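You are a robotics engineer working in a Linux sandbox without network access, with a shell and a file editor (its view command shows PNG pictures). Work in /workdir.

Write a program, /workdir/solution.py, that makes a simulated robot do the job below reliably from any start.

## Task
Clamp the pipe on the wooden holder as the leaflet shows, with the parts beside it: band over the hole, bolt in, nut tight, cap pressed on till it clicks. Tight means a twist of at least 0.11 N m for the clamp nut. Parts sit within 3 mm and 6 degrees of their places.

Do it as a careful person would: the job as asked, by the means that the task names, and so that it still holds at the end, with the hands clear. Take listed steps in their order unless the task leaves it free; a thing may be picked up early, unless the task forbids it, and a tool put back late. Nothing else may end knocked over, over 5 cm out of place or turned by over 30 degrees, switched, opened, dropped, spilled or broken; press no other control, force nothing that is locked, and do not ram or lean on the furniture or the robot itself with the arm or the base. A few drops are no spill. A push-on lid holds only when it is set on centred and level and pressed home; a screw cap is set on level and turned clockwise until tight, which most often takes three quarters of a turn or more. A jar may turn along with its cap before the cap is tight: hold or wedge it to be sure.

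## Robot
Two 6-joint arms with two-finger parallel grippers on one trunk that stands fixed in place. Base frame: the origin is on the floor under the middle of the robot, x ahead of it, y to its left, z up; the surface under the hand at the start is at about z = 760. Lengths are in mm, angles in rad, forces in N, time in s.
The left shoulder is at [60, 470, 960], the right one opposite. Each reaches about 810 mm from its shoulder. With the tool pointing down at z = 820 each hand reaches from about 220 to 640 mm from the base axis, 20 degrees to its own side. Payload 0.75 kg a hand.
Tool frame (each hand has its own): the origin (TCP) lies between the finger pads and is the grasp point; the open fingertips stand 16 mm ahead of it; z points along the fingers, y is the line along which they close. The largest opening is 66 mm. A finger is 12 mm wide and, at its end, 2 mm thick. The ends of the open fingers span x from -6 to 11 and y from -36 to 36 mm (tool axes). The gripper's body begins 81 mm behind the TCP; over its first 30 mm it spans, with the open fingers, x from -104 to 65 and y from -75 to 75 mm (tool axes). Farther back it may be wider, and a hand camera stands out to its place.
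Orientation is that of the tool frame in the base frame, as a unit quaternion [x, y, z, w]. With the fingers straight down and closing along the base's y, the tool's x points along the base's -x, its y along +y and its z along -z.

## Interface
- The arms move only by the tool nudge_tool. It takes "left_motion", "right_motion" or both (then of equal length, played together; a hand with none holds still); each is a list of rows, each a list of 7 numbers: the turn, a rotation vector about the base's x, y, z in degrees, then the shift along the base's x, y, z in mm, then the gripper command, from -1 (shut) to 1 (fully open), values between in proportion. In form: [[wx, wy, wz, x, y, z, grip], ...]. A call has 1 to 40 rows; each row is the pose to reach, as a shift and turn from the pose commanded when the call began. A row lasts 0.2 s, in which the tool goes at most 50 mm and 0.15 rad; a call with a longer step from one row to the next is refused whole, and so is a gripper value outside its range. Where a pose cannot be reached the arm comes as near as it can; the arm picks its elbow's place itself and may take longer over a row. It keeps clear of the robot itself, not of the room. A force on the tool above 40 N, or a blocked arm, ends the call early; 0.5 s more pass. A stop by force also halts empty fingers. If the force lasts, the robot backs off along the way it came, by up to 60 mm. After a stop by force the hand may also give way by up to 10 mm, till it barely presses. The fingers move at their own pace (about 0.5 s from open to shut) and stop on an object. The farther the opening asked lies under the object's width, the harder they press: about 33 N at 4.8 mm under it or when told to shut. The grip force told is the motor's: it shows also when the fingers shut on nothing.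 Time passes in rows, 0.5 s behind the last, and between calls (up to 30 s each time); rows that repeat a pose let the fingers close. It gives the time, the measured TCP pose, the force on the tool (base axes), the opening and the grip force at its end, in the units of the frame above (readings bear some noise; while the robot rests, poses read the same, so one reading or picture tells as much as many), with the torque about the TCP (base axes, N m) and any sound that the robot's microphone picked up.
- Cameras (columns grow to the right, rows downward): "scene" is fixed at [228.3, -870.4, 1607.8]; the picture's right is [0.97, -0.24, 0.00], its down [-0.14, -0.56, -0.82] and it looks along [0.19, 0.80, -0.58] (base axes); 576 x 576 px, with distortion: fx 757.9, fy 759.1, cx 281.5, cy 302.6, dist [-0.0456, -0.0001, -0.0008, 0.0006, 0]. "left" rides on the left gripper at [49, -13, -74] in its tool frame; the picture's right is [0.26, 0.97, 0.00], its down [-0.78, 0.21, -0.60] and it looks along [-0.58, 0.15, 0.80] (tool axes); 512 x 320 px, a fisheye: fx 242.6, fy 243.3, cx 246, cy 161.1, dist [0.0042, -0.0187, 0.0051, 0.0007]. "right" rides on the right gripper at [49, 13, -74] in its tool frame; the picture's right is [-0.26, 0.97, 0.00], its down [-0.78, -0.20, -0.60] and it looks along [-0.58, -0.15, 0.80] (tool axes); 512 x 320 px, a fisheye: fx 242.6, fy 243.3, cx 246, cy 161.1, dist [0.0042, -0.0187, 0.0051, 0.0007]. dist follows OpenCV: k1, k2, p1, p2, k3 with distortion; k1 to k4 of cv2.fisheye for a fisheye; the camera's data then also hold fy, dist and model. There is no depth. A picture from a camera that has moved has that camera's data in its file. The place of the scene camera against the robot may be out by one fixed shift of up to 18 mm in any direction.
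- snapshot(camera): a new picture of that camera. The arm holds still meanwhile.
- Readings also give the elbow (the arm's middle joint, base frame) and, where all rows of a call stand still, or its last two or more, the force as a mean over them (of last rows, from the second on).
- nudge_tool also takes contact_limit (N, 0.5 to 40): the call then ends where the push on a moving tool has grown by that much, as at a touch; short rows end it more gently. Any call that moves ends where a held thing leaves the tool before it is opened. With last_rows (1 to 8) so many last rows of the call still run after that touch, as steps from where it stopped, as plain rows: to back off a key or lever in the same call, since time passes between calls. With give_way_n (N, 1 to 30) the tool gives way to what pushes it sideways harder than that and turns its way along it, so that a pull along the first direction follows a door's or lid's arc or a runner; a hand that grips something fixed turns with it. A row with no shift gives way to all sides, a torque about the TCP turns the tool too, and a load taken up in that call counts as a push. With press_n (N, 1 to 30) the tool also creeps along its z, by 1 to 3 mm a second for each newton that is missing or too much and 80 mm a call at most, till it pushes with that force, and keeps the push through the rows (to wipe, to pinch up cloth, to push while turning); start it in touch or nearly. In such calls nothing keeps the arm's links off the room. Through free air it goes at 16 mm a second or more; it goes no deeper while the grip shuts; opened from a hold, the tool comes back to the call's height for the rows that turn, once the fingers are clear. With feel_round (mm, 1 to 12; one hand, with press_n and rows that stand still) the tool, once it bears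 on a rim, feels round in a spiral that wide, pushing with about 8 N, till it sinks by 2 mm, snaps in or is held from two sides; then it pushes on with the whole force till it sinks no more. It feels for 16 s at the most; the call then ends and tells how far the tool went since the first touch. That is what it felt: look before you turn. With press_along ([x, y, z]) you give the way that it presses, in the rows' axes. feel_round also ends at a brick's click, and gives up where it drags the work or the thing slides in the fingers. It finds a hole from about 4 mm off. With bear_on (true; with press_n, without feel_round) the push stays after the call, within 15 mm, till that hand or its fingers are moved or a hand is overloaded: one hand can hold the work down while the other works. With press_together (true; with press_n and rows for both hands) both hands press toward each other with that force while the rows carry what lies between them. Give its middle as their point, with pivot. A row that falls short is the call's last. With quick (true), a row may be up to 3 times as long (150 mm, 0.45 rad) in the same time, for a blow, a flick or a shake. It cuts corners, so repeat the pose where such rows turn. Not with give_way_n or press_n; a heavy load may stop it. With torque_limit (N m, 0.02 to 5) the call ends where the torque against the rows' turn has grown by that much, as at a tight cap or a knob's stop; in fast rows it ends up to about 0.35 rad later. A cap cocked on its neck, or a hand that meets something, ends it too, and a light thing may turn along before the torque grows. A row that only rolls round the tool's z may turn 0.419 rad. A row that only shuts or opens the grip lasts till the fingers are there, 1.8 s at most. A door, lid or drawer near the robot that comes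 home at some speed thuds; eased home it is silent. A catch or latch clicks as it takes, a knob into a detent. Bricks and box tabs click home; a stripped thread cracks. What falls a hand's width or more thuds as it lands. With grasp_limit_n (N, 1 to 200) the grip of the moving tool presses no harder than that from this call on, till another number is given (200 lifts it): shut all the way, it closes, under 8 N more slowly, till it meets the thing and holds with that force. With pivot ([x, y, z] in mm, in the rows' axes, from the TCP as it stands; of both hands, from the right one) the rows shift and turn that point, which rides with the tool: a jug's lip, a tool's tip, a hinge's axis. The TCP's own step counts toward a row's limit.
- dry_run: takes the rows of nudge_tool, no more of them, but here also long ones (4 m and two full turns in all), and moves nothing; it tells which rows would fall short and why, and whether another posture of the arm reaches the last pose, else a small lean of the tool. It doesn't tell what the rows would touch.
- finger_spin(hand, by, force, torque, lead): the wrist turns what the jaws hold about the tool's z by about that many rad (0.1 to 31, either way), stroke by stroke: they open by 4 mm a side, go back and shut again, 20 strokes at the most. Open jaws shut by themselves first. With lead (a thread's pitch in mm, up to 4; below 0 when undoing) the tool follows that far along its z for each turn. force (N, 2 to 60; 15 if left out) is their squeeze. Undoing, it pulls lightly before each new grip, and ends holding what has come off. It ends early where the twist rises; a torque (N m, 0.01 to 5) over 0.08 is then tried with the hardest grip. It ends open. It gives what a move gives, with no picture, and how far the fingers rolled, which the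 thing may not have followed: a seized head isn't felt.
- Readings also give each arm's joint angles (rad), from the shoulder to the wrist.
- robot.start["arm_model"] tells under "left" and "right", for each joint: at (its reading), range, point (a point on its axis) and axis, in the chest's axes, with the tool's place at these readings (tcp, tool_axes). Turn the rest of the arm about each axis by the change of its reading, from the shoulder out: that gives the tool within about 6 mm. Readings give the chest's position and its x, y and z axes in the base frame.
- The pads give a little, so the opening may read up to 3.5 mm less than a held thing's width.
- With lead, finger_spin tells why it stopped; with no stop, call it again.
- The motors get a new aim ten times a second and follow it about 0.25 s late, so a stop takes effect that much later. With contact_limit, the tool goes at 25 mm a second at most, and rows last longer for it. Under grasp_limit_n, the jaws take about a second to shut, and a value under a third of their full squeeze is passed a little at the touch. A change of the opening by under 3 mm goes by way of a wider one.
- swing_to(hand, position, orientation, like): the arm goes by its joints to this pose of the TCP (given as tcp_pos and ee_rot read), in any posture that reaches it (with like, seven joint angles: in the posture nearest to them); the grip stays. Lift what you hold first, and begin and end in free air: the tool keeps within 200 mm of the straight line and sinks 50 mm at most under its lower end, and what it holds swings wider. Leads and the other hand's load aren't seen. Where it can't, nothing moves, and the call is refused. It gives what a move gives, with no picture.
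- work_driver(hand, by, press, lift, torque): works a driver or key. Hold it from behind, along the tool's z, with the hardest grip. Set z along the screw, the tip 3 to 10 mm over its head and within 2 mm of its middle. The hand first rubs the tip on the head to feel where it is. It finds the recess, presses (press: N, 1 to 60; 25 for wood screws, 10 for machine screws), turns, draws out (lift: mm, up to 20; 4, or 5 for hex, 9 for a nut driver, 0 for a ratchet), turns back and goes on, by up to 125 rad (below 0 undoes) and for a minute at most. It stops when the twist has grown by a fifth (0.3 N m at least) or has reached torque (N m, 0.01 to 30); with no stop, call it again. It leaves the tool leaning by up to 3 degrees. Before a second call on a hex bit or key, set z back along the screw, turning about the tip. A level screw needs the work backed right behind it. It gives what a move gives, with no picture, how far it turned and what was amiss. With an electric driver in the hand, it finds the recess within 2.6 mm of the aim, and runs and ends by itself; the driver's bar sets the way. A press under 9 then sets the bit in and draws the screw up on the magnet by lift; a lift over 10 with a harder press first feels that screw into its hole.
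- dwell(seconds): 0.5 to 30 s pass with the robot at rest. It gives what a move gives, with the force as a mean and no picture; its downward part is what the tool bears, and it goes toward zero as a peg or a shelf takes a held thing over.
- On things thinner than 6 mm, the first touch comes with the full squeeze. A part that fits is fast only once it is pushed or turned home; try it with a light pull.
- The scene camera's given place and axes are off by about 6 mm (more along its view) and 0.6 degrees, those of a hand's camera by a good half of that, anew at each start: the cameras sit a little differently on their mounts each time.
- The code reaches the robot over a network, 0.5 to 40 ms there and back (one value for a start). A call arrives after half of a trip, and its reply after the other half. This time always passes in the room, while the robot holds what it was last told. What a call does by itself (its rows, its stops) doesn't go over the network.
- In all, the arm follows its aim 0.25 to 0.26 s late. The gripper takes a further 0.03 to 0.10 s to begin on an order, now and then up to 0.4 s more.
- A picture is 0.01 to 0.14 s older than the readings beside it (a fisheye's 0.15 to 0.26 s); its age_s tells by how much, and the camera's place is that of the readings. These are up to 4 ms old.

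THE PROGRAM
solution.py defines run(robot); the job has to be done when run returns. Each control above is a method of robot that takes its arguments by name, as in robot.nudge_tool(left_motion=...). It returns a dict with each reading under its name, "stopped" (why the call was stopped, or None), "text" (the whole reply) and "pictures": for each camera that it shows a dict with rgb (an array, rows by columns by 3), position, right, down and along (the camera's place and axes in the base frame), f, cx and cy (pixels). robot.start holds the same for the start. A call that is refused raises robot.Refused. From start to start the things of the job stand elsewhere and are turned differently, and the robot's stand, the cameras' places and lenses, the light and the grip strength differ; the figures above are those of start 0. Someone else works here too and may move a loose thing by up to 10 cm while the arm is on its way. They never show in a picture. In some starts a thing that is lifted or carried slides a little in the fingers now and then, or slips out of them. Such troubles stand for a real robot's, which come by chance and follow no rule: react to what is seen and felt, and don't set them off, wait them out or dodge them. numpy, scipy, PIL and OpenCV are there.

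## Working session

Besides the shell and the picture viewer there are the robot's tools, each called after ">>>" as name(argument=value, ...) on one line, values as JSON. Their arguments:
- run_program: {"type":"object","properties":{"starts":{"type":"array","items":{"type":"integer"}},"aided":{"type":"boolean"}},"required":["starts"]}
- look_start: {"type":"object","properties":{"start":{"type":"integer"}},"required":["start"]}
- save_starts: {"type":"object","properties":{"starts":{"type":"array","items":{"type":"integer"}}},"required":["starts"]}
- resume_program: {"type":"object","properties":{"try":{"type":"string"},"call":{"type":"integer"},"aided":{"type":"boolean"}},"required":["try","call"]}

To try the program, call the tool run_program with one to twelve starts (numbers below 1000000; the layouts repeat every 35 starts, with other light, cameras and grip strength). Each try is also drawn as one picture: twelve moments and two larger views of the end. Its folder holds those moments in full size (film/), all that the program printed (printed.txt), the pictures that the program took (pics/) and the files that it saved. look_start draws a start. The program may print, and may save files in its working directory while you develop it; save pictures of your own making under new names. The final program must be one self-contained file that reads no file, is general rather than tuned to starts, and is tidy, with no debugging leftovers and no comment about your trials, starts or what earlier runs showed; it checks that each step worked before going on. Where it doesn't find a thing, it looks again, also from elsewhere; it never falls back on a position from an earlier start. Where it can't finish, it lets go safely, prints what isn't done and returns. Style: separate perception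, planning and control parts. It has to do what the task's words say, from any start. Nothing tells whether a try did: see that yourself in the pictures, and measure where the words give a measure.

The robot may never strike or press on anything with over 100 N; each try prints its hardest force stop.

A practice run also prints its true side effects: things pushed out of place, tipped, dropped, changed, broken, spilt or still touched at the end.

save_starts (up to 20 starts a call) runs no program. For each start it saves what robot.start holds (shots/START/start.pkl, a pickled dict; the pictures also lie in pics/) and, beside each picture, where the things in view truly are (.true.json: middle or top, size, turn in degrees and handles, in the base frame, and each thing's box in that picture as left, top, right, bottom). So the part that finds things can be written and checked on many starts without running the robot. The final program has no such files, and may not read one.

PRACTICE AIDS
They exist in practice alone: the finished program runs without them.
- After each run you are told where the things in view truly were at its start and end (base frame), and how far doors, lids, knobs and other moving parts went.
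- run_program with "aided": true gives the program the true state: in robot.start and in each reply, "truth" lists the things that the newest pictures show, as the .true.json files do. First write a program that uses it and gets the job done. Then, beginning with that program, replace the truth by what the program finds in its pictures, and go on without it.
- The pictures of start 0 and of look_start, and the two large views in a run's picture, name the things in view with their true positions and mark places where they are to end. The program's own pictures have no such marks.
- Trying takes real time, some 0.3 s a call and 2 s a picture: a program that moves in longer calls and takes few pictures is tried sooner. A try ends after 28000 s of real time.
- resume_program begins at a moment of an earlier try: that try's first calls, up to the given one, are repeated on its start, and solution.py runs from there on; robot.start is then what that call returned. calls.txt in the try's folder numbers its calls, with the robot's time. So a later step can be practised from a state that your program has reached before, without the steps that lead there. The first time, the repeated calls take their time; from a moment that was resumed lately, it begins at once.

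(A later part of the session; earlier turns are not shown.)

```bash
cd /workdir && cat src/f_eyes.py src/g_search.py src/h_plan.py
```

```text
# ======================================================================================
# Perception: looking at things with the hands' cameras
# ======================================================================================


class Eyes:
    """Takes pictures and brings what they show into the belief."""

    def __init__(self, robot, belief, arms):
        self.robot, self.belief, self.arms = robot, belief, arms

    def picture(self, side, data=None):
        """A picture of a hand's camera; open fingers in it show how the camera is mounted."""
        data = data or self.robot.snapshot(camera=side)['pictures'][side]
        picture, camera, gap = Picture(data), side + ' camera', self.arms[side].gap
        picture.side, picture.camera = side, camera
        if gap > 20 and not self.arms[side].holding:
            fit = locate(picture, finger_edges(gap), self.belief.at(side, camera),
                         self.belief.doubt(side, camera) + spread(0.3, 0.1), tries=600, keep=1)
            if fit.support > 0.5:
                self.belief.learn(camera, side, fit.at, 0.3 * fit.info, 0.3 * fit.pull)
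        picture._maps.clear()
        mask_fingers(picture, self.belief.at(camera, side), gap)
        picture.joints = self.belief.joints[side]
        return picture

    def in_the_way(self, picture, name):
        """(pose, solids) of all that may hide a thing, in the camera's frame."""
        belief, hand = self.belief, other_side(picture.side)
        return [(belief.at(other, picture.camera), solids) for other, solids in
                [*SHAPES.items(), (hand, hand_solids(self.arms[hand].gap))]
                if other != name and other in belief.known]

    def fit(self, picture, name):
        at = self.belief.at(name, picture.camera)
        return locate(picture, SHAPES[name], at, 1.5 * self.belief.doubt(name, picture.camera) + FIT_ERROR,
                      [(inverse(at) @ place, solids) for place, solids in self.in_the_way(picture, name)],
                      tries=1000, keep=2)

    def see(self, picture, name, least=0.25):
        """Looks for a thing where it is believed to be; tells whether it was there."""
        fit = self.fit(picture, name)
        seen = fit.support > least and fit.count >= 20
        if seen:
            self.belief.learn(picture.camera, name, fit.at, fit.info, fit.pull)
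        return seen

    def look(self, side, *names, least=0.25):
        """Takes a picture and tells which of the things it shows where they should be."""
        picture = self.picture(side)
        return [name for name in names if self.see(picture, name, least)]

    def discover(self, picture, name, guesses, cov, least):
        """The pose of a large thing near one of many guesses, or None; all in the base frame."""
        camera = self.belief.at(picture.camera)
        guesses = [at for at in inverse(camera) @ guesses
                   if picture.shows(picture.project(apply(at, BULK[name][:, :3]))).mean() > 0.2]
        fits = best_fits(picture, SHAPES[name], guesses, cov, self.in_the_way(picture, name), 3)
        return camera @ fits[0].at if fits and fits[0].support > least and fits[0].count > 45 else None

    def stand(self, picture, name, at, cov):
        """Takes in a thing that was newly found standing at a pose."""
        self.belief.put(name, None, at, cov)
        self.see(picture, name)

    def find_holder(self, picture):
        guesses = [pose((x, y, TABLE_Z)) for x in range(420, 601, 60) for y in range(-60, 321, 60)]
        at = self.discover(picture, 'holder', guesses, spread((22, 22, 6), (2, 2, 5)), 0.36)
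        if at is not None:
            self.stand(picture, 'holder', upright(at), spread((100, 100, 0.3), (0.01, 0.01, 10)))

    def find_leaflet(self, picture):
        guesses = [self.belief.at('holder') @ pose((x, y, 0)) @ spin(Z, yaw * DEG)
                   for x in (130, 180) for y in range(-80, 161, 60) for yaw in (-16, 0, 16)]
        at = self.discover(picture, 'leaflet', guesses, spread((16, 20, 3), (1, 1, 5)), 0.38)
        if at is not None:
            self.stand(picture, 'leaflet', upright(at), spread((15, 15, 0.3), (0.1, 0.1, 3)))

    def band_on_pipe(self, y, roll, doubt_y, doubt_roll):
        """The band hangs on the pipe, along which it slides and round which it rolls."""
        self.belief.put('band', 'holder', pose((0, y, BAND_Z)) @ spin(Y, roll * DEG),
                        spread((0.15, doubt_y, 0.15), (0.2, doubt_roll, 0.3)))

    def find_band_on_pipe(self, picture):
        guesses = [self.belief.at('holder') @ pose((0, y, BAND_Z)) @ spin(Y, roll * DEG)
                   for y in range(-84, 33, 12) for roll in (DROOP, -32)]
        at = self.discover(picture, 'band', guesses, spread((1, 5, 1), (0.7, 4, 0.7)), 0.29)
        if at is None:
            return False
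        at = self.belief.at(None, 'holder') @ at
        self.band_on_pipe(at[1, 3], roll_of(at), 2, 2)
        return self.see(picture, 'band')


def upright(at):
    return pose((*at[:2, 3], TABLE_Z), turn(Z * yaw_of(at)))


def roll_of(band):
    """By how many degrees the band's lugs are raised."""
    return np.arctan2(band[0, 2], band[2, 2]) / DEG


NECK_TURNS = np.arange(-45, 45, 2.0) * DEG


def neck_scores(picture, at):
    """How well each turn of the square neck suits the outline seen on the bolt's head."""
    eye = inverse(at)[:3, 3]
    step = 1.2 * np.linalg.norm(eye) / picture.focal[0]
    shifts = np.array([(x, y, 5) for x in np.linspace(-0.6, 0.6, 5) for y in np.linspace(-0.6, 0.6, 5)])
    scores = []
    for angle in NECK_TURNS:
        faces = circle(0, 0, 0, 1, 4)[:4] @ turn(Z * angle).T
        faces = faces[faces @ unit(eye) > -0.1]
        normals = np.repeat(faces, 9, 0)
        along = np.tile(np.linspace(-4.3, 4.3, 9), len(faces))[:, None]
        points = shifts[:, None] + 4.8 * normals + along * np.cross(Z, normals)
        outer, inner = (picture.sample(picture.features, picture.project(apply(at, points + s * normals)))
                        for s in (step, -step))
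        change = np.maximum(0.3 * np.linalg.norm(outer - inner, axis=-1) + (outer - inner)[..., 1], 0)
        scores.append(((change / (change + 0.08)).mean(1) - 0.1 * (shifts[:, :2] ** 2).sum(1)).max())
    return np.array(scores)

# ======================================================================================
# Perception: searching the table
# ======================================================================================

PALE_TOPS = {'band': (13, 26), 'cap': (16, 26), 'socket': (9.5, 64), 'bolt': (10, 5),
             'nut': (7.7, 8)}   # the radius and height of what stands out from the wood


class Survey:
    """Pictures of the table, laid onto one grid in which pale things stand out from the wood."""

    CELL = 2.0

    def __init__(self, belief, middle, reach):
        self.belief, self.pictures = belief, []
        self.corner = np.subtract(middle[:2], reach)
        count = np.int32(np.multiply(reach, (2, 2)) / self.CELL)
        self.cells = self.corner + self.CELL * np.moveaxis(np.indices(count), 0, -1)

    def add(self, *pictures):
        """Adds pictures, and places all of them by what is now known of the arms."""
        self.pictures += pictures
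        for picture in self.pictures:
            picture.at = self.belief.tool_at(picture.side, picture.joints) \
                @ self.belief.at(picture.camera, picture.side)

    def views_of(self, points):
        return sum((self.shown(picture, points, 340)[0] for picture in self.pictures), np.zeros(len(points)))

    @staticmethod
    def shown(picture, points, within=400):
        """Which of these points the picture shows near and steep enough, and at which pixels."""
        local = apply(inverse(picture.at), points)
        pixels, far = picture.project(local), np.linalg.norm(local, axis=-1)
        steep = picture.at[2, 3] - points[..., 2] > 0.5 * far
        return picture.shows(pixels) & (far < within) & steep, pixels

    def layer(self, picture, height):
        """The picture's greyness on the grid at a height, and where it is shown."""
        points = np.dstack([self.cells, np.full(self.cells.shape[:2], TABLE_Z + height)])
        shown, pixels = self.shown(picture, points)
        return picture.sample(picture.grey, pixels), shown

    def standing_out(self, name):
        """How much each cell looks like the part's middle, over all pictures."""
        radius, height = np.divide(PALE_TOPS[name], (self.CELL, 1))
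        size = 2 * int(0.8 * radius) + 1
        disc = cv2.getStructuringElement(cv2.MORPH_ELLIPSE, (size, size))
        ring = np.round(circle(0, 0, 0, 1.25 * radius + 2)[:8, :2]).astype(int)
        total, views = 0.0, 0.7
        for picture in self.pictures:
            grey, shown = self.layer(picture, height)
            shown = cv2.erode(np.uint8(shown), disc)
            soft = cv2.blur(grey, (3, 3))
            around = np.sort([np.roll(soft, step, (0, 1)) for step in ring], 0)
            inside = np.minimum(cv2.filter2D(grey, -1, disc / disc.sum()), 0.09)
            gain = inside - around[3 if name == 'band' else 5]
            gain = cv2.dilate(np.maximum(gain, 0), np.ones((3, 3), np.uint8))
            total, views = total + shown * gain / (gain + 0.06), views + shown
        return cv2.GaussianBlur(total / views, (0, 0), 1.0)

    def candidates(self, name, shunned, count):
        """The likeliest places of a part, away from other things and from shunned places."""
        belief, score = self.belief, self.standing_out(name)
        taken = [np.c_[apply(belief.at(other), bulk[:, :3])[:, :2], bulk[:, 3]]
                 for other, bulk in BULK.items() if other != name and other in belief.known]
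        places = []
        for x, y, radius in np.vstack(taken + [(*p, 8) for p in shunned]):
            self._blank(score, (x, y), radius)
        while len(places) < count and score.max() > max(0.15, 0.55 * places[0][0] if places else 0):
            cell = np.unravel_index(score.argmax(), score.shape)
            places.append((score[cell], self.cells[cell]))
            self._blank(score, self.cells[cell], 2.2 * PALE_TOPS[name][0])
        return places

    def _blank(self, score, place, radius):
        row, col = np.round((place - self.corner) / self.CELL)
        cv2.circle(score, (int(col), int(row)), int(radius / self.CELL), 0, -1)

    def find(self, name, shunned=(), ways=slice(None), count=3):
        """(worth, pose) of the place and pose that suit the pictures best."""
        belief, best = self.belief, (0.0, None)
        things = [(belief.at(other), SHAPES[other]) for other in SHAPES
                  if other != name and other in belief.known]
        for score, place in self.candidates(name, shunned, count):
            top = np.r_[place, TABLE_Z + PALE_TOPS[name][1]]
            rim = np.vstack([top, circle(*top, 35 if name == 'band' else 16)])
            pictures = sorted((p for p in self.pictures if self.shown(p, top)[0]),
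                              key=lambda p: np.linalg.norm(p.at[:3, 3] - top)
                              / self.shown(p, rim)[0].mean() ** 2)[:3]
            if not pictures:
                continue
            first, fits = pictures[0], []
            back = inverse(first.at)
            for way in range(len(RESTS[name]))[ways]:
                guesses = resting_poses(name, *place, slice(way, way + 1))
                cov = sliding(guesses[0], 14 if name == 'band' else 3.5, 13)
                fits += best_fits(first, SHAPES[name], back @ guesses, cov,
                                  [(back @ at, solids) for at, solids in things])[:len(guesses)]
            for fit in fits:
                at = first.at @ fit.at
                others = [(inverse(at) @ there, solids) for there, solids in things]
                seen = [fit] + [locate(p, SHAPES[name], inverse(p.at) @ at, sliding(at, 2.5, 5), others,
                                       tries=500, keep=1) for p in pictures[1:]]
                support = (sum(f.support * f.count for f in seen) + 0.2 * 30) \
                    / (sum(f.count for f in seen) + 30)
                if DEBUG: print('     ',name,place,'%.2f'%score,['%.2f'%f.support for f in seen],'%.2f'%support)
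                best = max(best, (support + 0.4 * score, at), key=lambda b: b[0])
        return best

    def bare(self, points):
        """How far places are from anything that is not seen to be bare wood."""
        wood, views = 0.0, 0.01
        for picture in self.pictures:
            grey, shown = self.layer(picture, 0)
            if shown.any():
                wood = wood + shown * (grey < np.percentile(grey[shown], 30) + 0.1)
                views = views + shown
        clear = cv2.medianBlur(np.uint8(wood / views > 0.45), 7)
        room = cv2.distanceTransform(np.pad(clear, 1), cv2.DIST_L2, 3)[1:-1, 1:-1] * self.CELL
        cells = np.clip(np.round((points - self.corner) / self.CELL), 0, np.subtract(room.shape, 1))
        return room[tuple(cells.astype(int).T)]
DEBUG=0

# ======================================================================================
# Planning: what is in the way, routes, and places to look from
# ======================================================================================

def balls(radius, *spans):
    """Balls (x, y, z, radius) on a grid; each span is a value or (first, last, count)."""
    grid = np.meshgrid(*(np.linspace(*s) if np.ndim(s) else s for s in spans))
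    return np.c_[np.reshape(grid, (3, -1)).T, np.full(grid[0].size, radius)]


BULK = {
    'holder': np.vstack([balls(14, 0, (-66, 150, 16), PIPE_Z),
                         balls(9, (-52, -29, 3), (-20, 20, 4), BLOCK_Z - 9),
                         balls(9, (-54, 27, 6), (-102, 142, 16), 9),
                         balls(11, (-20, 20, 3), (78, 128, 2), 28)]),
    'leaflet': np.vstack([balls(22, x, (-134, 134, 10), z) for x, z in (
        (-52, 8), (-37, 33), (-23, 58), (-8, 83), (6, 108), (21, 134), (38, 168), (-10, 8), (25, 8),
        (58, 8), (50, 60), (45, 115))]),
    'band': np.vstack([balls(16, 0, (-26, 26, 5), 0), balls(8, (-41, -20, 3), (-8, 8, 3), 0)]),
    'bolt': np.vstack([balls(10, 0, 0, 1), balls(5.5, 0, 0, (12, 25, 3))]),
    'nut': balls(8.3, 0, 0, 1.5),
    'cap': balls(17.5, 0, 0, (4, 12, 2)),
    'socket': balls(10.5, 0, 0, (5, 56, 6)),
}
HAND_BULK = np.vstack([balls(32, 0, (-30, 30, 2), -10), balls(58, (-60, 25, 3), 0, -105),
                       balls(52, 0, (-40, 40, 2), -85), balls(58, 0, 0, -160)])


def hand_boxes(side, gap):
    """The hand as boxes in the tool frame: their middles and half sizes."""
    g, c = gap / 2, -13 if side == 'left' else 13
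    spans = [((-32, 32), (-75, 75), (-115, -78)), ((-104, -30), (-32, 32), (-140, -81)),
             ((30, 66), (c - 19, c + 19), (-115, -66)), ((-38, 38), (-38, 38), (-235, -110))]
    for x, out, z in (((-4, 10), 6, (7, TIP_Z)), ((-8, 12), 11, (-5, 7)), ((-14, 16), 18, (-20, -5)),
                      ((-21, 21), 27, (-40, -20)), ((-28, 26), 42, (-80, -40))):
        spans += [(x, (g, g + out), z), (x, (-g - out, -g), z)]
    spans = np.array(spans, float)
    return spans.mean(2), (spans[..., 1] - spans[..., 0]) / 2


class Planner:
    """Answers where an arm can go, from the belief."""

    def __init__(self, belief, arms):
        self.belief, self.arms = belief, arms
        self.booked = {side: [] for side in SIDES}   # postures that an arm is about to take

    def obstacles(self, side, ignore=()):
        belief, other = self.belief, other_side(side)
        found = [np.c_[apply(belief.at(name), bulk[:, :3]), bulk[:, 3]]
                 for name, bulk in BULK.items()
                 if name in belief.known and name not in ignore and belief.parents[name] != side]
        for q in [] if 'arm' in ignore else [belief.joints[other], *self.booked[other]]:
            tool, places, _ = chain(other, q)
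            limbs = np.vstack([along_line(a, b, 50)[0] for a, b in zip(places[1:3], places[2:4])])
            found += [np.c_[apply(tool, HAND_BULK[:, :3]), HAND_BULK[:, 3]],
                      np.c_[limbs, np.full(len(limbs), 65)]]
        return np.vstack(found)

    def height(self, side, tools, gap):
        """How far the hand is over the table; the fingertips are allowed close to it."""
        middles, halves = hand_boxes(side, gap)
        up = tools[..., 2, :3]
        heights = tools[..., 2, 3:] + up @ middles.T - np.abs(up) @ halves.T - TABLE_Z
        return np.where(middles[:, 2] < -20, heights, 3.5 * heights + 9).min(-1)

    def room(self, side, tools, gap=None, ignore=()):
        """The least distance of the hand from the table and all things, for each pose."""
        tools, gap = np.reshape(tools, (-1, 4, 4)), self.arms[side].gap if gap is None else gap
        middles, halves = hand_boxes(side, gap)
        least = self.height(side, tools, gap)
        things = self.obstacles(side, ignore)
        for i, tool in enumerate(tools):
            local = (things[:, :3] - tool[:3, 3]) @ tool[:3, :3]
            near = np.abs(local + (20, 0, 105)).max(1) < 190 + things[:, 3]
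            if near.any():
                outside = np.maximum(np.abs(local[near, None] - middles) - halves, 0)
                least[i] = min(least[i], (np.sqrt((outside ** 2).sum(2)).min(1) - things[near, 3]).min())
        return least

    def load_room(self, side, tools):
        """The same for what the hand holds."""
        name = self.arms[side].holding
        if not name:
            return np.full(len(tools), np.inf)
        bulk, things = BULK[name], self.obstacles(side)
        local = apply(self.belief.at(name, side), bulk[:, :3])
        least = []
        for tool in tools:
            points = apply(tool, local)
            apart = np.linalg.norm(points[:, None] - things[:, :3], axis=2) - things[:, 3]
            least.append((np.minimum(apart.min(1), points[:, 2] - TABLE_Z) - bulk[:, 3]).min())
        return np.array(least)

    def _sweep(self, side, a, b):
        way = np.linalg.norm(forward(side, a)[:3, 3] - forward(side, b)[:3, 3])
        n = int(max(way / 28, np.abs(b - a).sum() / 0.14, np.linalg.norm(b[:3] - a[:3]) / 0.06)) + 1
        return list(np.linspace(a, b, n + 1)[1:])

    def route(self, side, goal, margin=22.0):
        """Joint readings that lead to a pose, over the things where the direct way is tight."""
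        belief, start = self.belief, self.belief.joints[side]
        end = belief.joints_for(side, goal)
        ends = [belief.at(side), goal]
        best = (-np.inf, None)
        for height, back in ((None, 0), (0, 0), (880, 0), (930, 0), (930, 60), (990, 60), (990, 140)):
            stops = [start, end]
            if height is not None:
                over = [pose((-back, 0, max(35, height - t[2, 3]))) @ t for t in ends]
                stops[1:1] = np.clip(belief.joints_for(side, over), JOINT_LOW, JOINT_HIGH)
            path = sum((self._sweep(side, a, b) for a, b in zip(stops, stops[1:])), [])
            tools = np.array(ends + [belief.tool_at(side, q) for q in path])
            room = np.minimum(self.room(side, tools), self.load_room(side, tools))
            wanted = np.min([np.full(len(tools), margin)] + [
                room[i] - 2 + 0.2 * np.linalg.norm(tools[:, :3, 3] - tools[i, :3, 3], axis=1)
                for i in (0, 1)], 0)
            tips = (tools @ (0, 0, TIP_Z, 1))[:, :3]
            floor = np.min([np.full(len(tools), TABLE_Z + 85)] + [
                tips[i, 2] - 12 + 0.6 * np.linalg.norm(tips[:, :2] - tips[i, :2], axis=1) for i in (0, 1)], 0)
            spare = min((room - wanted).min(), 0.3 * (tips[:, 2] - floor).min())
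            if spare >= 0:
                return path
            best = max(best, (spare, path), key=lambda option: option[0])
        return best[1]

    def view(self, side, target, distance, bearing=None, dip=45.0, stiffness=1.0, over=0.0):
        """A pose from which the camera sees a point, as near the wanted way as can be."""
        belief, rng = self.belief, np.random.default_rng(1)
        if bearing is None:
            bearing = np.arctan2(*(target - SHOULDERS[side])[1::-1]) / DEG * 0.7
        off = rng.standard_normal((500, 4)) * rng.uniform(0.1, 1, (500, 1)) * (45, 20, 18, 0.6)
        off[:, 3] = np.abs(off[:, 3])
        dips = np.clip(dip + off[:, 1], 10, 88)
        rot = Rotation.from_euler('ZYX', np.c_[bearing + off[:, 0], dips, off[:, 2]], True).as_matrix()
        cameras = np.tile(np.eye(4), (len(off), 1, 1))
        cameras[:, :3, :3] = rot @ np.array([Y, Z, X]).T
        cameras[:, :3, 3] = target - rot[..., 0] * distance * (1 + off[:, 3:])
        tools = cameras @ belief.at(side, side + ' camera')
        cost = ((off / (40 / stiffness, 20 / stiffness, 25, 0.25)) ** 2).sum(1)
        q = belief.joints_for(side, tools)
        cost[(joint_room(q) < 0.02) | (np.abs(q[:, 3]) > 1.7) | (tools[:, 2, 3] < TABLE_Z + over)] = np.inf
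        other = other_side(side)
        in_way = hand_solids(self.arms[other].gap)
        for i in np.argsort(cost)[:np.isfinite(cost).sum()]:
            spot, eye = apply(belief.at(None, other), [target, cameras[i, :3, 3]])
            if self.room(side, tools[i])[0] > 25 \
                    and not any(solid.hides(spot[None], eye, 0)[0] for solid in in_way):
                return tools[i]
        return None
```

```bash
cd /workdir && cat src/i_grasp.py src/k_control.py src/m_handling.py
```

```text
# ======================================================================================
# Planning: how each part is held, and which arm does the work
# ======================================================================================

BOLT_X = SLOT_END - 5.2            # the bolt's axis when it is home in the slots
BOLT_Z = BLOCK_Z + 1               # where its head stands on the block
NUT_SEAT = PIPE_Z + LUG_TOP
BAND_OFF = PIPE_END - 38           # the band's middle when it just meets the pipe
CAP_HOME = PIPE_END + 19           # the cap's rim when it is pressed home
DETOUR = 3.0                       # what setting a part down on the way is held to cost


class Grasp:
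    """The tool's pose in a part's frame, given by the point of the pads that meets a spot."""

    def __init__(self, spot, rot, pad, width, cost, works=True):
        self.at, self.cost, self.works = pose(spot - rot @ pad, rot), cost, works
        self.width, self.opening = width, width + 14


def band_grasps():
    for end, lean, roll, flip in itertools.product((-1, 1), (0, 12, 24, 34), (-11, -3, 6), (-1, 1)):
        rot = turn(-Y * roll * DEG) @ turn(-X * end * lean * DEG) @ turn(Z * flip * np.pi / 2) @ DOWN
        yield Grasp(Y * end * 23, rot, (1.5, 0, 10.5), 31.5,
                    ((lean - 20) / 25) ** 2 + ((roll + 8) / 16) ** 2 + 0.5 * (flip != end))
    for lean in (20, 32, 42):
        yield Grasp(X * -23, turn(-Y * lean * DEG) @ DOWN, (2, 0, 11), 29.2, 6, works=False)


def bolt_grasps():
    for yaw, lean in itertools.product((0, 22, 45, 68), (0, 7, 14)):
        rot = turn(Z * yaw * DEG) @ turn(-Y * lean * DEG) @ DOWN
        yield Grasp(Z * (22 + lean / 12), rot, (2.5, 0, TIP_Z), 8.7, (lean / 9) ** 2 + 0.3 * (yaw > 0))


def nut_grasps():
    for lean in (0, 4, 8, 12, 22, 32):
        yield Grasp(Z * 5, turn(-Y * lean * DEG) @ DOWN, (0.3 + lean / 12, 0, TIP_Z - 3.2), 15.0,
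                    (lean / 5) ** 2 if lean < 20 else 4, works=lean < 20)


def cap_grasps():
    for lean in (-140, -105, -90, -70, -50, -40, -30, -22, 0, 22, 30, 38, 50, 70, 90, 105):
        yield Grasp(Z * (17 if abs(lean) < 60 else 15), turn(Y * lean * DEG) @ DOWN, (1.5, 0, 8), 33.0,
                    min(((abs(lean) - 25) / 20) ** 2, 2.5), works=abs(lean) < 120)


def turns(count):
    return np.array([spin(Z, 2 * np.pi * k / count) for k in range(count)])


GRASPS = {'band': list(band_grasps()), 'bolt': list(bolt_grasps()), 'nut': list(nut_grasps()),
          'cap': list(cap_grasps())}
ALIKE = {'band': turns(1), 'bolt': turns(4), 'nut': turns(6), 'cap': turns(24)}
ALIKE_AT_WORK = dict(ALIKE, nut=turns(24))
CAP_ON_PIPE = ON_PIPE @ spin(X, np.pi / 2)
WORK = {   # where each part goes on the holder, from the start of its way to its place
    'band': [pose((0, y, PIPE_Z)) for y in (BAND_OFF - 12, -60, 0)],
    'bolt': [pose(p) for p in ((-64, -40, 45), (-45, -40, 41), (-40, 28, 42), (BOLT_X, 0, BOLT_Z))],
    'nut': [pose((BOLT_X, 0, z)) for z in (BOLT_Z + BOLT_H + 8, NUT_SEAT)],
    'cap': [pose((0, y, 0)) @ CAP_ON_PIPE for y in (PIPE_END - 12, CAP_HOME)],
}


class Chooser:
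    """Chooses arms, grasps, and places on the table where a part can be taken anew."""

    def __init__(self, belief, planner):
        self.belief, self.planner = belief, planner
        self.bare = None   # tells how far places are from anything but bare table

    def strain(self, side, tools):
        """How awkward poses are for an arm: stretched, twisted, or out of reach."""
        q = self.belief.joints_for(side, tools)
        cost = (np.maximum(0, 1.0 - q[..., 2]) / 0.3) ** 2 + (q[..., 3] / 1.2) ** 2 \
            + ((q[..., 5] - 0.5 * q[..., 0]) / 2.2) ** 2 + (np.maximum(0, 0.5 - q[..., 4]) / 0.2) ** 2
        return np.where(joint_room(q) < 0, np.inf, cost)

    def best_turn(self, side, name, grasp, places, alike, ignore):
        """The (cost, turn) of the part that suits the arm best at all of these places."""
        tools = np.asarray(places)[None] @ alike[:, None] @ grasp.at
        costs = self.strain(side, tools).max(1)
        costs[self.planner.height(side, tools, grasp.opening).min(1) < 1.5] = np.inf
        best = (np.inf, None)
        for i in np.argsort(costs):
            if costs[i] >= best[0]:
                break
            room = self.planner.room(side, tools[i], grasp.opening, (name, 'arm', *ignore)).min()
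            if room > 1.0:
                best = min(best, (costs[i] + (max(0, 14 - room) / 7) ** 2, alike[i]), key=lambda b: b[0])
        return best

    def at_work(self, side, name, grasp):
        if not grasp.works:
            return np.inf, None
        ignore = ('band', 'bolt', 'holder') if name in ('bolt', 'nut') else ()
        return self.best_turn(side, name, grasp, self.belief.at('holder') @ WORK[name],
                              ALIKE_AT_WORK[name], ignore)

    def at_rest(self, side, name, grasp, at):
        return self.best_turn(side, name, grasp, [at, pose(30 * Z) @ at], ALIKE[name], ())

    def free_spots(self, name):
        """Places on bare table with room all round, and what their crowding costs."""
        holder = self.belief.at('holder')[:3, 3]
        spots = holder + [(x, y, 0) for x in range(-180, 121, 30) for y in range(-360, 151, 30)]
        things = self.planner.obstacles('left', (name, 'arm'))
        things = things[things[:, 2] < TABLE_Z + 70]
        size = np.linalg.norm(BULK[name][:, :2], axis=1).max() + 8
        room = (np.linalg.norm(spots[:, None, :2] - things[:, :2], axis=2) - things[:, 3]).min(1) - size
        free = (room > 20) & (self.bare(spots[:, :2]) > size)
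        return spots[free, :2], (np.maximum(0, 60 - room[free]) / 25) ** 2

    def rough_costs(self, side, name, grasp, spots):
        """The strain of a hold for each resting pose on each spot, whatever may be near."""
        tools = np.array(resting_poses(name, 0, 0))[:, None] @ ALIKE[name] @ grasp.at
        costs = np.full((len(tools), len(spots)), np.inf)
        for way, alike in np.argwhere(self.planner.height(side, tools, grasp.opening) > 1.5):
            placed = np.tile(tools[way, alike], (len(spots), 1, 1))
            placed[:, :2, 3] += spots
            costs[way] = np.minimum(costs[way], self.strain(side, placed))
        return costs.T.ravel()

    def plan(self, name, direct=False):
        """(side, grasp, turn, stop); stop is a pose to set the part down at first, or None."""
        holds = [(side, name, grasp) for side in SIDES for grasp in GRASPS[name]]
        takes = [self.at_rest(*hold, self.belief.at(name)) for hold in holds]
        own = np.array([hold[2].cost for hold in holds])
        first = np.array([cost for cost, _ in takes]) + 0.3 * own
        last = np.array([self.at_work(*hold)[0] for hold in holds]) + 0.7 * own
        best, stop = (first + last).argmin(), None
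        total = first[best] + last[best]
        if not direct and not total < first.min() + last.min() + DETOUR:
            total, best, stop = self.detour(holds, first, last, own)
        if np.isfinite(total):
            return holds[best][0], holds[best][2], takes[best][1], stop

    def detour(self, holds, first, last, own):
        """The cheapest chain of holds with up to two stops; its links are checked as needed."""
        name = holds[0][1]
        spots, crowding = self.free_spots(name)
        poses = [at for spot in spots for at in resting_poses(name, *spot)]
        if not poses:
            return (first + last).min(), (first + last).argmin(), None
        costs = np.array([self.rough_costs(*hold, spots) for hold in holds])
        extra, checked = DETOUR + np.repeat(crowding, len(poses) // len(spots)), {}
        for _ in range(200):
            to_go, chains = last, [[] for _ in holds]
            for _ in range(2):
                taking = costs + (to_go + 0.3 * own)[:, None]
                taker = taking.argmin(0)
                laying = 0.6 * costs + taking.min(0) + extra
                chains = [[(hold, at), (taker[at], at)] + chains[taker[at]]
                          if laying[hold, at] < to_go[hold] else chains[hold]
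                          for hold, at in enumerate(laying.argmin(1))]
                to_go = np.minimum(to_go, laying.min(1))
            best = (first + to_go).argmin()
            unchecked = [link for link in chains[best] if link not in checked]
            if not unchecked:
                links = chains[best][:1]
                return first[best] + to_go[best], best, next((poses[k[1]] @ checked[k] for k in links), None)
            for hold, at in unchecked:
                costs[hold, at], checked[hold, at] = self.at_rest(*holds[hold], poses[at])
        return (first + last).min(), (first + last).argmin(), None

# ======================================================================================
# Control
# ======================================================================================

PLAY = np.array([5.0, 11, 7.5, 2.2, 1.0, 5.0]) * 1e-3   # an aim leads by this before its joint moves
SCATTER = np.array([1.2, 1.7, 2.5, 0, 0, 0]) * 1e-3      # how surely a big joint stops where it should
OPEN_GAP = 66.0
STILL = (np.zeros(3), np.zeros(3))


def sag(q):
    """How far gravity pulls the joints from their aims."""
    return np.array([0, 0.012 * np.sin(q[1] + 0.2) + 0.010 * np.sin(q[1] + q[2]), 0.009, 0, 0, 0])


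class Arm:
    """Moves one arm; poses are true poses of the tool in the base frame.

    The joints are springs with friction. lead tells how far each spring is wound; it is learned
    anew in free air and only reckoned on while the hand touches something.
    """

    def __init__(self, robot, belief, side):
        self.robot, self.belief, self.side = robot, belief, side
        self.lead, self.holding = np.zeros(6), None
        self.reply = robot.start
        self.grip = float(np.clip(2 * self.gap / OPEN_GAP - 1, -1, 1))
        picture = Picture(robot.start['pictures'][side])
        belief.add_arm(side, self._read(), inverse(forward(side, self._read())) @ picture.told)
        self.target = self.q

    @property
    def q(self):
        return self.belief.joints[self.side]

    @property
    def tool(self):
        return self.belief.at(self.side)

    @property
    def gap(self):
        return self.reply[self.side + '_finger_gap']

    @property
    def force(self):
        return np.array(self.reply[self.side + '_contact_force'])

    def _read(self):
        """The joint angles, refined by the finer reading of the tool's place."""
        q = joints_of(self.side, self.reply)
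        tool, _, motion = chain(self.side, q)
        rate = motion[:3] - skew(tool[:3, 3]) @ motion[3:]
        miss = self.reply[self.side + '_tcp_pos'] - tool[:3, 3]
        return q + rate.T @ np.linalg.solve(rate @ rate.T + 200 ** 2 * np.eye(3), miss)

    def take(self, reply, aim=None, touching=False):
        """Takes in a reply; aim is where the joints were last told to go, if that is known."""
        self.reply, before = reply, self.q
        q = self._read()
        self.belief.moved(self.side, q)
        if aim is None:
            self.lead, self.target = np.zeros(6), q
            return
        self.lead = aim + sag(q) - q
        if not touching:
            way = q - before
            self.lead = np.where(np.abs(way) > 0.0022, np.sign(way) * PLAY,
                                 np.clip(self.lead, -PLAY, PLAY))

    def _nudge(self, rows, **options):
        rows = [[*map(float, np.r_[np.degrees(r), s]), self.grip] for r, s in rows]
        return self.robot.nudge_tool(**{self.side + '_motion': rows}, **options)

    def _aim_at(self, aims, touching=False, **options):
        """Plays joint aims as rows; tells whether they all ran."""
        steps = [self.q + self.lead - sag(self.q)]
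        for aim in aims:
            way = twist_of(inverse(forward(self.side, steps[-1])) @ forward(self.side, aim))
            n = int(max(np.linalg.norm(way[:3]) / 42, np.linalg.norm(way[3:]) / 0.135)) + 1
            steps += list(np.linspace(steps[-1], aim, n + 1)[1:])
        for first in range(0, len(steps) - 1, 40):
            start, *tools = (forward(self.side, aim) for aim in steps[first:first + 41])
            reply = self._nudge([(rotvec_of(t[:3, :3] @ start[:3, :3].T), t[:3, 3] - start[:3, 3])
                                 for t in tools], **options)
            if reply['stopped']:
                self.take(reply)
                return False
        self.take(reply, aims[-1], touching)
        return True

    def follow(self, path, rest=0, touching=False, **options):
        """Goes through joint readings, leading each joint by the play of its friction."""
        last, lead, aims = self.target if touching else self.q, np.clip(self.lead, -PLAY, PLAY), []
        for q in path:
            lead = lead + (np.sign(q - last) * PLAY - lead) * np.minimum(0.9, np.abs(q - last) / 0.002)
            lead = np.where(q == last, 0.6 * lead, lead)
            last = self.target = q
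            aims.append(q + lead - sag(q))
        return self._aim_at(aims + aims[-1:] * rest, touching, **options)

    def line(self, goals, pace=20.0, touching=False, **options):
        """Goes straight to a pose, or through several, by pace mm a row."""
        tools = [self.belief.tool_at(self.side, self.target) if touching else self.tool]
        for goal in np.reshape(goals, (-1, 4, 4)):
            start = tools[-1]
            way = twist_of(inverse(start) @ goal)
            n = int(max(np.linalg.norm(way[:3]), 120 * np.linalg.norm(way[3:])) / pace) + 1
            tools += [slerp(start, goal, (k + 1) / n) for k in range(n)]
        return self.follow(self.belief.joints_for(self.side, tools[1:]), touching=touching, **options)

    def _errors(self, goal, point):
        """A point's miss of its goal, with turns counted at 30 mm, and its rate by the joints."""
        tool, motion = self.tool, chain(self.side, self.q + self.belief.values[self.side + ' arm'])[2]
        spot = apply(tool, point)
        return np.r_[apply(goal, point) - spot, 30 * rotvec_of(goal[:3, :3] @ tool[:3, :3].T)], \
            np.vstack([motion[:3] - skew(spot) @ motion[3:], 30 * motion[3:]])

    def miss(self, goal, point=(0, 0, TIP_Z)):
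        return np.linalg.norm(self._errors(goal, point)[0])

    def settle(self, goal, within=1.0, point=(0, 0, TIP_Z), tries=8):
        """Corrects what friction leaves over, sparing the big joints where the wrist will do."""
        for attempt in range(tries):
            miss, rate = self._errors(goal, point)
            if np.linalg.norm(miss) < within * (1 + 0.08 * attempt):
                return True
            options = []
            for used in itertools.product((0, 1), (0, 1), (0, 1), [1], [1], [1]):
                moves = rate * used
                step = np.linalg.solve(moves.T @ moves + 12 ** 2 * np.eye(6), moves.T @ miss) * used
                left = np.sum((miss - rate @ step) ** 2) + np.sum((moves * SCATTER) ** 2)
                options.append((left, step))
            step = min(options, key=lambda option: option[0])[1]
            step[2] = max(step[2], min(0, STRAIGHTEST - self.q[2]))
            n = int(np.abs(step).sum() / 0.06) + 1
            self.follow(np.linspace(self.q, self.q + step, n + 1)[1:])
        return self.miss(goal, point) < 1.7 * within

    def relax(self):
        """Unwinds the joints, so that the hand stays where it is when it lets go."""
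        self.target = self.q
        return self._aim_at([self.q - sag(self.q)] * 2, touching=True)

    def set_gap(self, gap, rows=2, **options):
        self.grip = float(np.clip(2 * gap / OPEN_GAP - 1, -1, 1))
        self._aim_at([self.q + self.lead - sag(self.q)] * rows, touching=True, **options)
        return self.gap

    def press(self, rows, **options):
        """One of the robot's own pressing moves."""
        self.take(self._nudge(rows, **options))
        return self.reply['text']

# ======================================================================================
# Control: moving, looking, taking and setting down
# ======================================================================================

WIDTHS = {'band': 31.5, 'bolt': 9.5, 'nut': 14.3, 'cap': 33.0}
RESTING = np.diag([0, 0, 1 / 0.2, 1 / 0.004, 1 / 0.004, 0]) ** 2   # what lying on a surface tells


class Trouble(Exception):
    """A step did not work."""


class Hands:
    """Both arms with their cameras, and what they do with any part."""

    def __init__(self, robot):
        self.robot, self.belief = robot, Belief()
        self.arms = {side: Arm(robot, self.belief, side) for side in SIDES}
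        self.eyes = Eyes(robot, self.belief, self.arms)
        self.planner = Planner(self.belief, self.arms)
        self.chooser = Chooser(self.belief, self.planner)

    def go(self, side, goal):
        if not self.arms[side].follow(self.planner.route(side, goal), rest=2):
            raise Trouble(f'the {side} arm was stopped on its way')

    def park(self, side):
        home = pose((290, 340 if side == 'left' else -330, 1040), DOWN)
        if self.arms[side].miss(home) > 40:
            self.go(side, home)

    def make_way(self, side, tools):
        """Books these poses for an arm, and parks the other one if it is near them."""
        other = other_side(side)
        self.planner.booked[side] = list(self.belief.joints_for(side, tools))
        if self.planner.room(other, self.arms[other].tool, ignore=BULK)[0] < 25:
            self.park(other)

    def view(self, side, point, distance, *way):
        """Brings a camera to where it sees a point; tells whether there is such a place."""
        goal = self.planner.view(side, point, distance, *way)
        if goal is not None:
            self.go(side, goal)
        return goal is not None

    def pick(self, side, name, grasp, alike):
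        arm, belief = self.arms[side], self.belief

        def goal(back=0.0):
            return pose(0.5 * back * Z) @ belief.at(name) @ alike @ grasp.at @ pose(-0.5 * back * Z)

        self.planner.booked[other_side(side)] = []
        self.make_way(side, [goal(60), goal()])
        arm.set_gap(grasp.opening + 12, 1)
        self.go(side, goal(60))
        for back in (25, 8):
            if not self.eyes.look(side, name):
                raise Trouble(f'the {name} is not where it was')
            arm.line(goal(back), 12)
            arm.settle(goal(back), 0.3 + back / 10)
        arm.set_gap(grasp.opening, 1)
        self.eyes.look(side, name)
        arm.line(goal(2.5), 4)
        arm.settle(goal(1.5), 0.7, tries=4)
        arm.line(goal(), 4, touching=True)
        arm.set_gap(0, 3)
        if abs(arm.gap + 1 - WIDTHS[name]) > 3:
            raise Trouble(f'the fingers did not get the {name}')
        arm.holding = name
        belief.hang(name, side)
        belief.loosen(name, spread(1.0, 2.0))
        arm.line(pose(35 * Z) @ arm.tool, 9, rest=2)
        if not self.eyes.look(side, name):
            raise Trouble(f'the {name} is not in the fingers as it should be')

    def let_go(self, side, parent, opening):
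        arm, name = self.arms[side], self.arms[side].holding
        arm.relax()
        arm.set_gap(opening)
        arm.holding = None
        self.belief.hang(name, parent)
        self.belief.loosen(name, spread(0.8, 2.0))

    def back_off(self, side, way=45.0):
        arm = self.arms[side]
        arm.line(pose(0.5 * way * Z) @ arm.tool @ pose(-0.5 * way * Z), 8, rest=1)

    def held_at(self, side, at):
        """The tool's pose that brings the held part to a pose."""
        return at @ self.belief.at(side, self.arms[side].holding)

    def put_down(self, side, at, opening):
        arm, name = self.arms[side], self.arms[side].holding
        self.make_way(side, [self.held_at(side, at)])
        self.go(side, self.held_at(side, pose(25 * Z) @ at))
        self.eyes.look(side, name)
        arm.line(self.held_at(side, pose(8 * Z) @ at), 6)
        arm.settle(self.held_at(side, pose(6 * Z) @ at), 1.5)
        arm.line(self.held_at(side, pose(-2.5 * Z) @ at), 2, touching=True)
        self.let_go(side, None, opening)
        self.belief.learn(None, name, at, RESTING)
        self.back_off(side)

    def fetch(self, name):
        """Gets a part into a hand that can bring it to its place; returns the side and grasp."""
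        for _ in range(3):
            plan = self.chooser.plan(name)
            if plan is None:
                raise Trouble(f'no arm can bring the {name} to its place')
            side, grasp, alike, stop = plan
            self.pick(side, name, grasp, alike)
            if stop is None:
                return side, grasp
            self.put_down(side, stop, grasp.opening)
        raise Trouble(f'the {name} did not get to the right hand')
```

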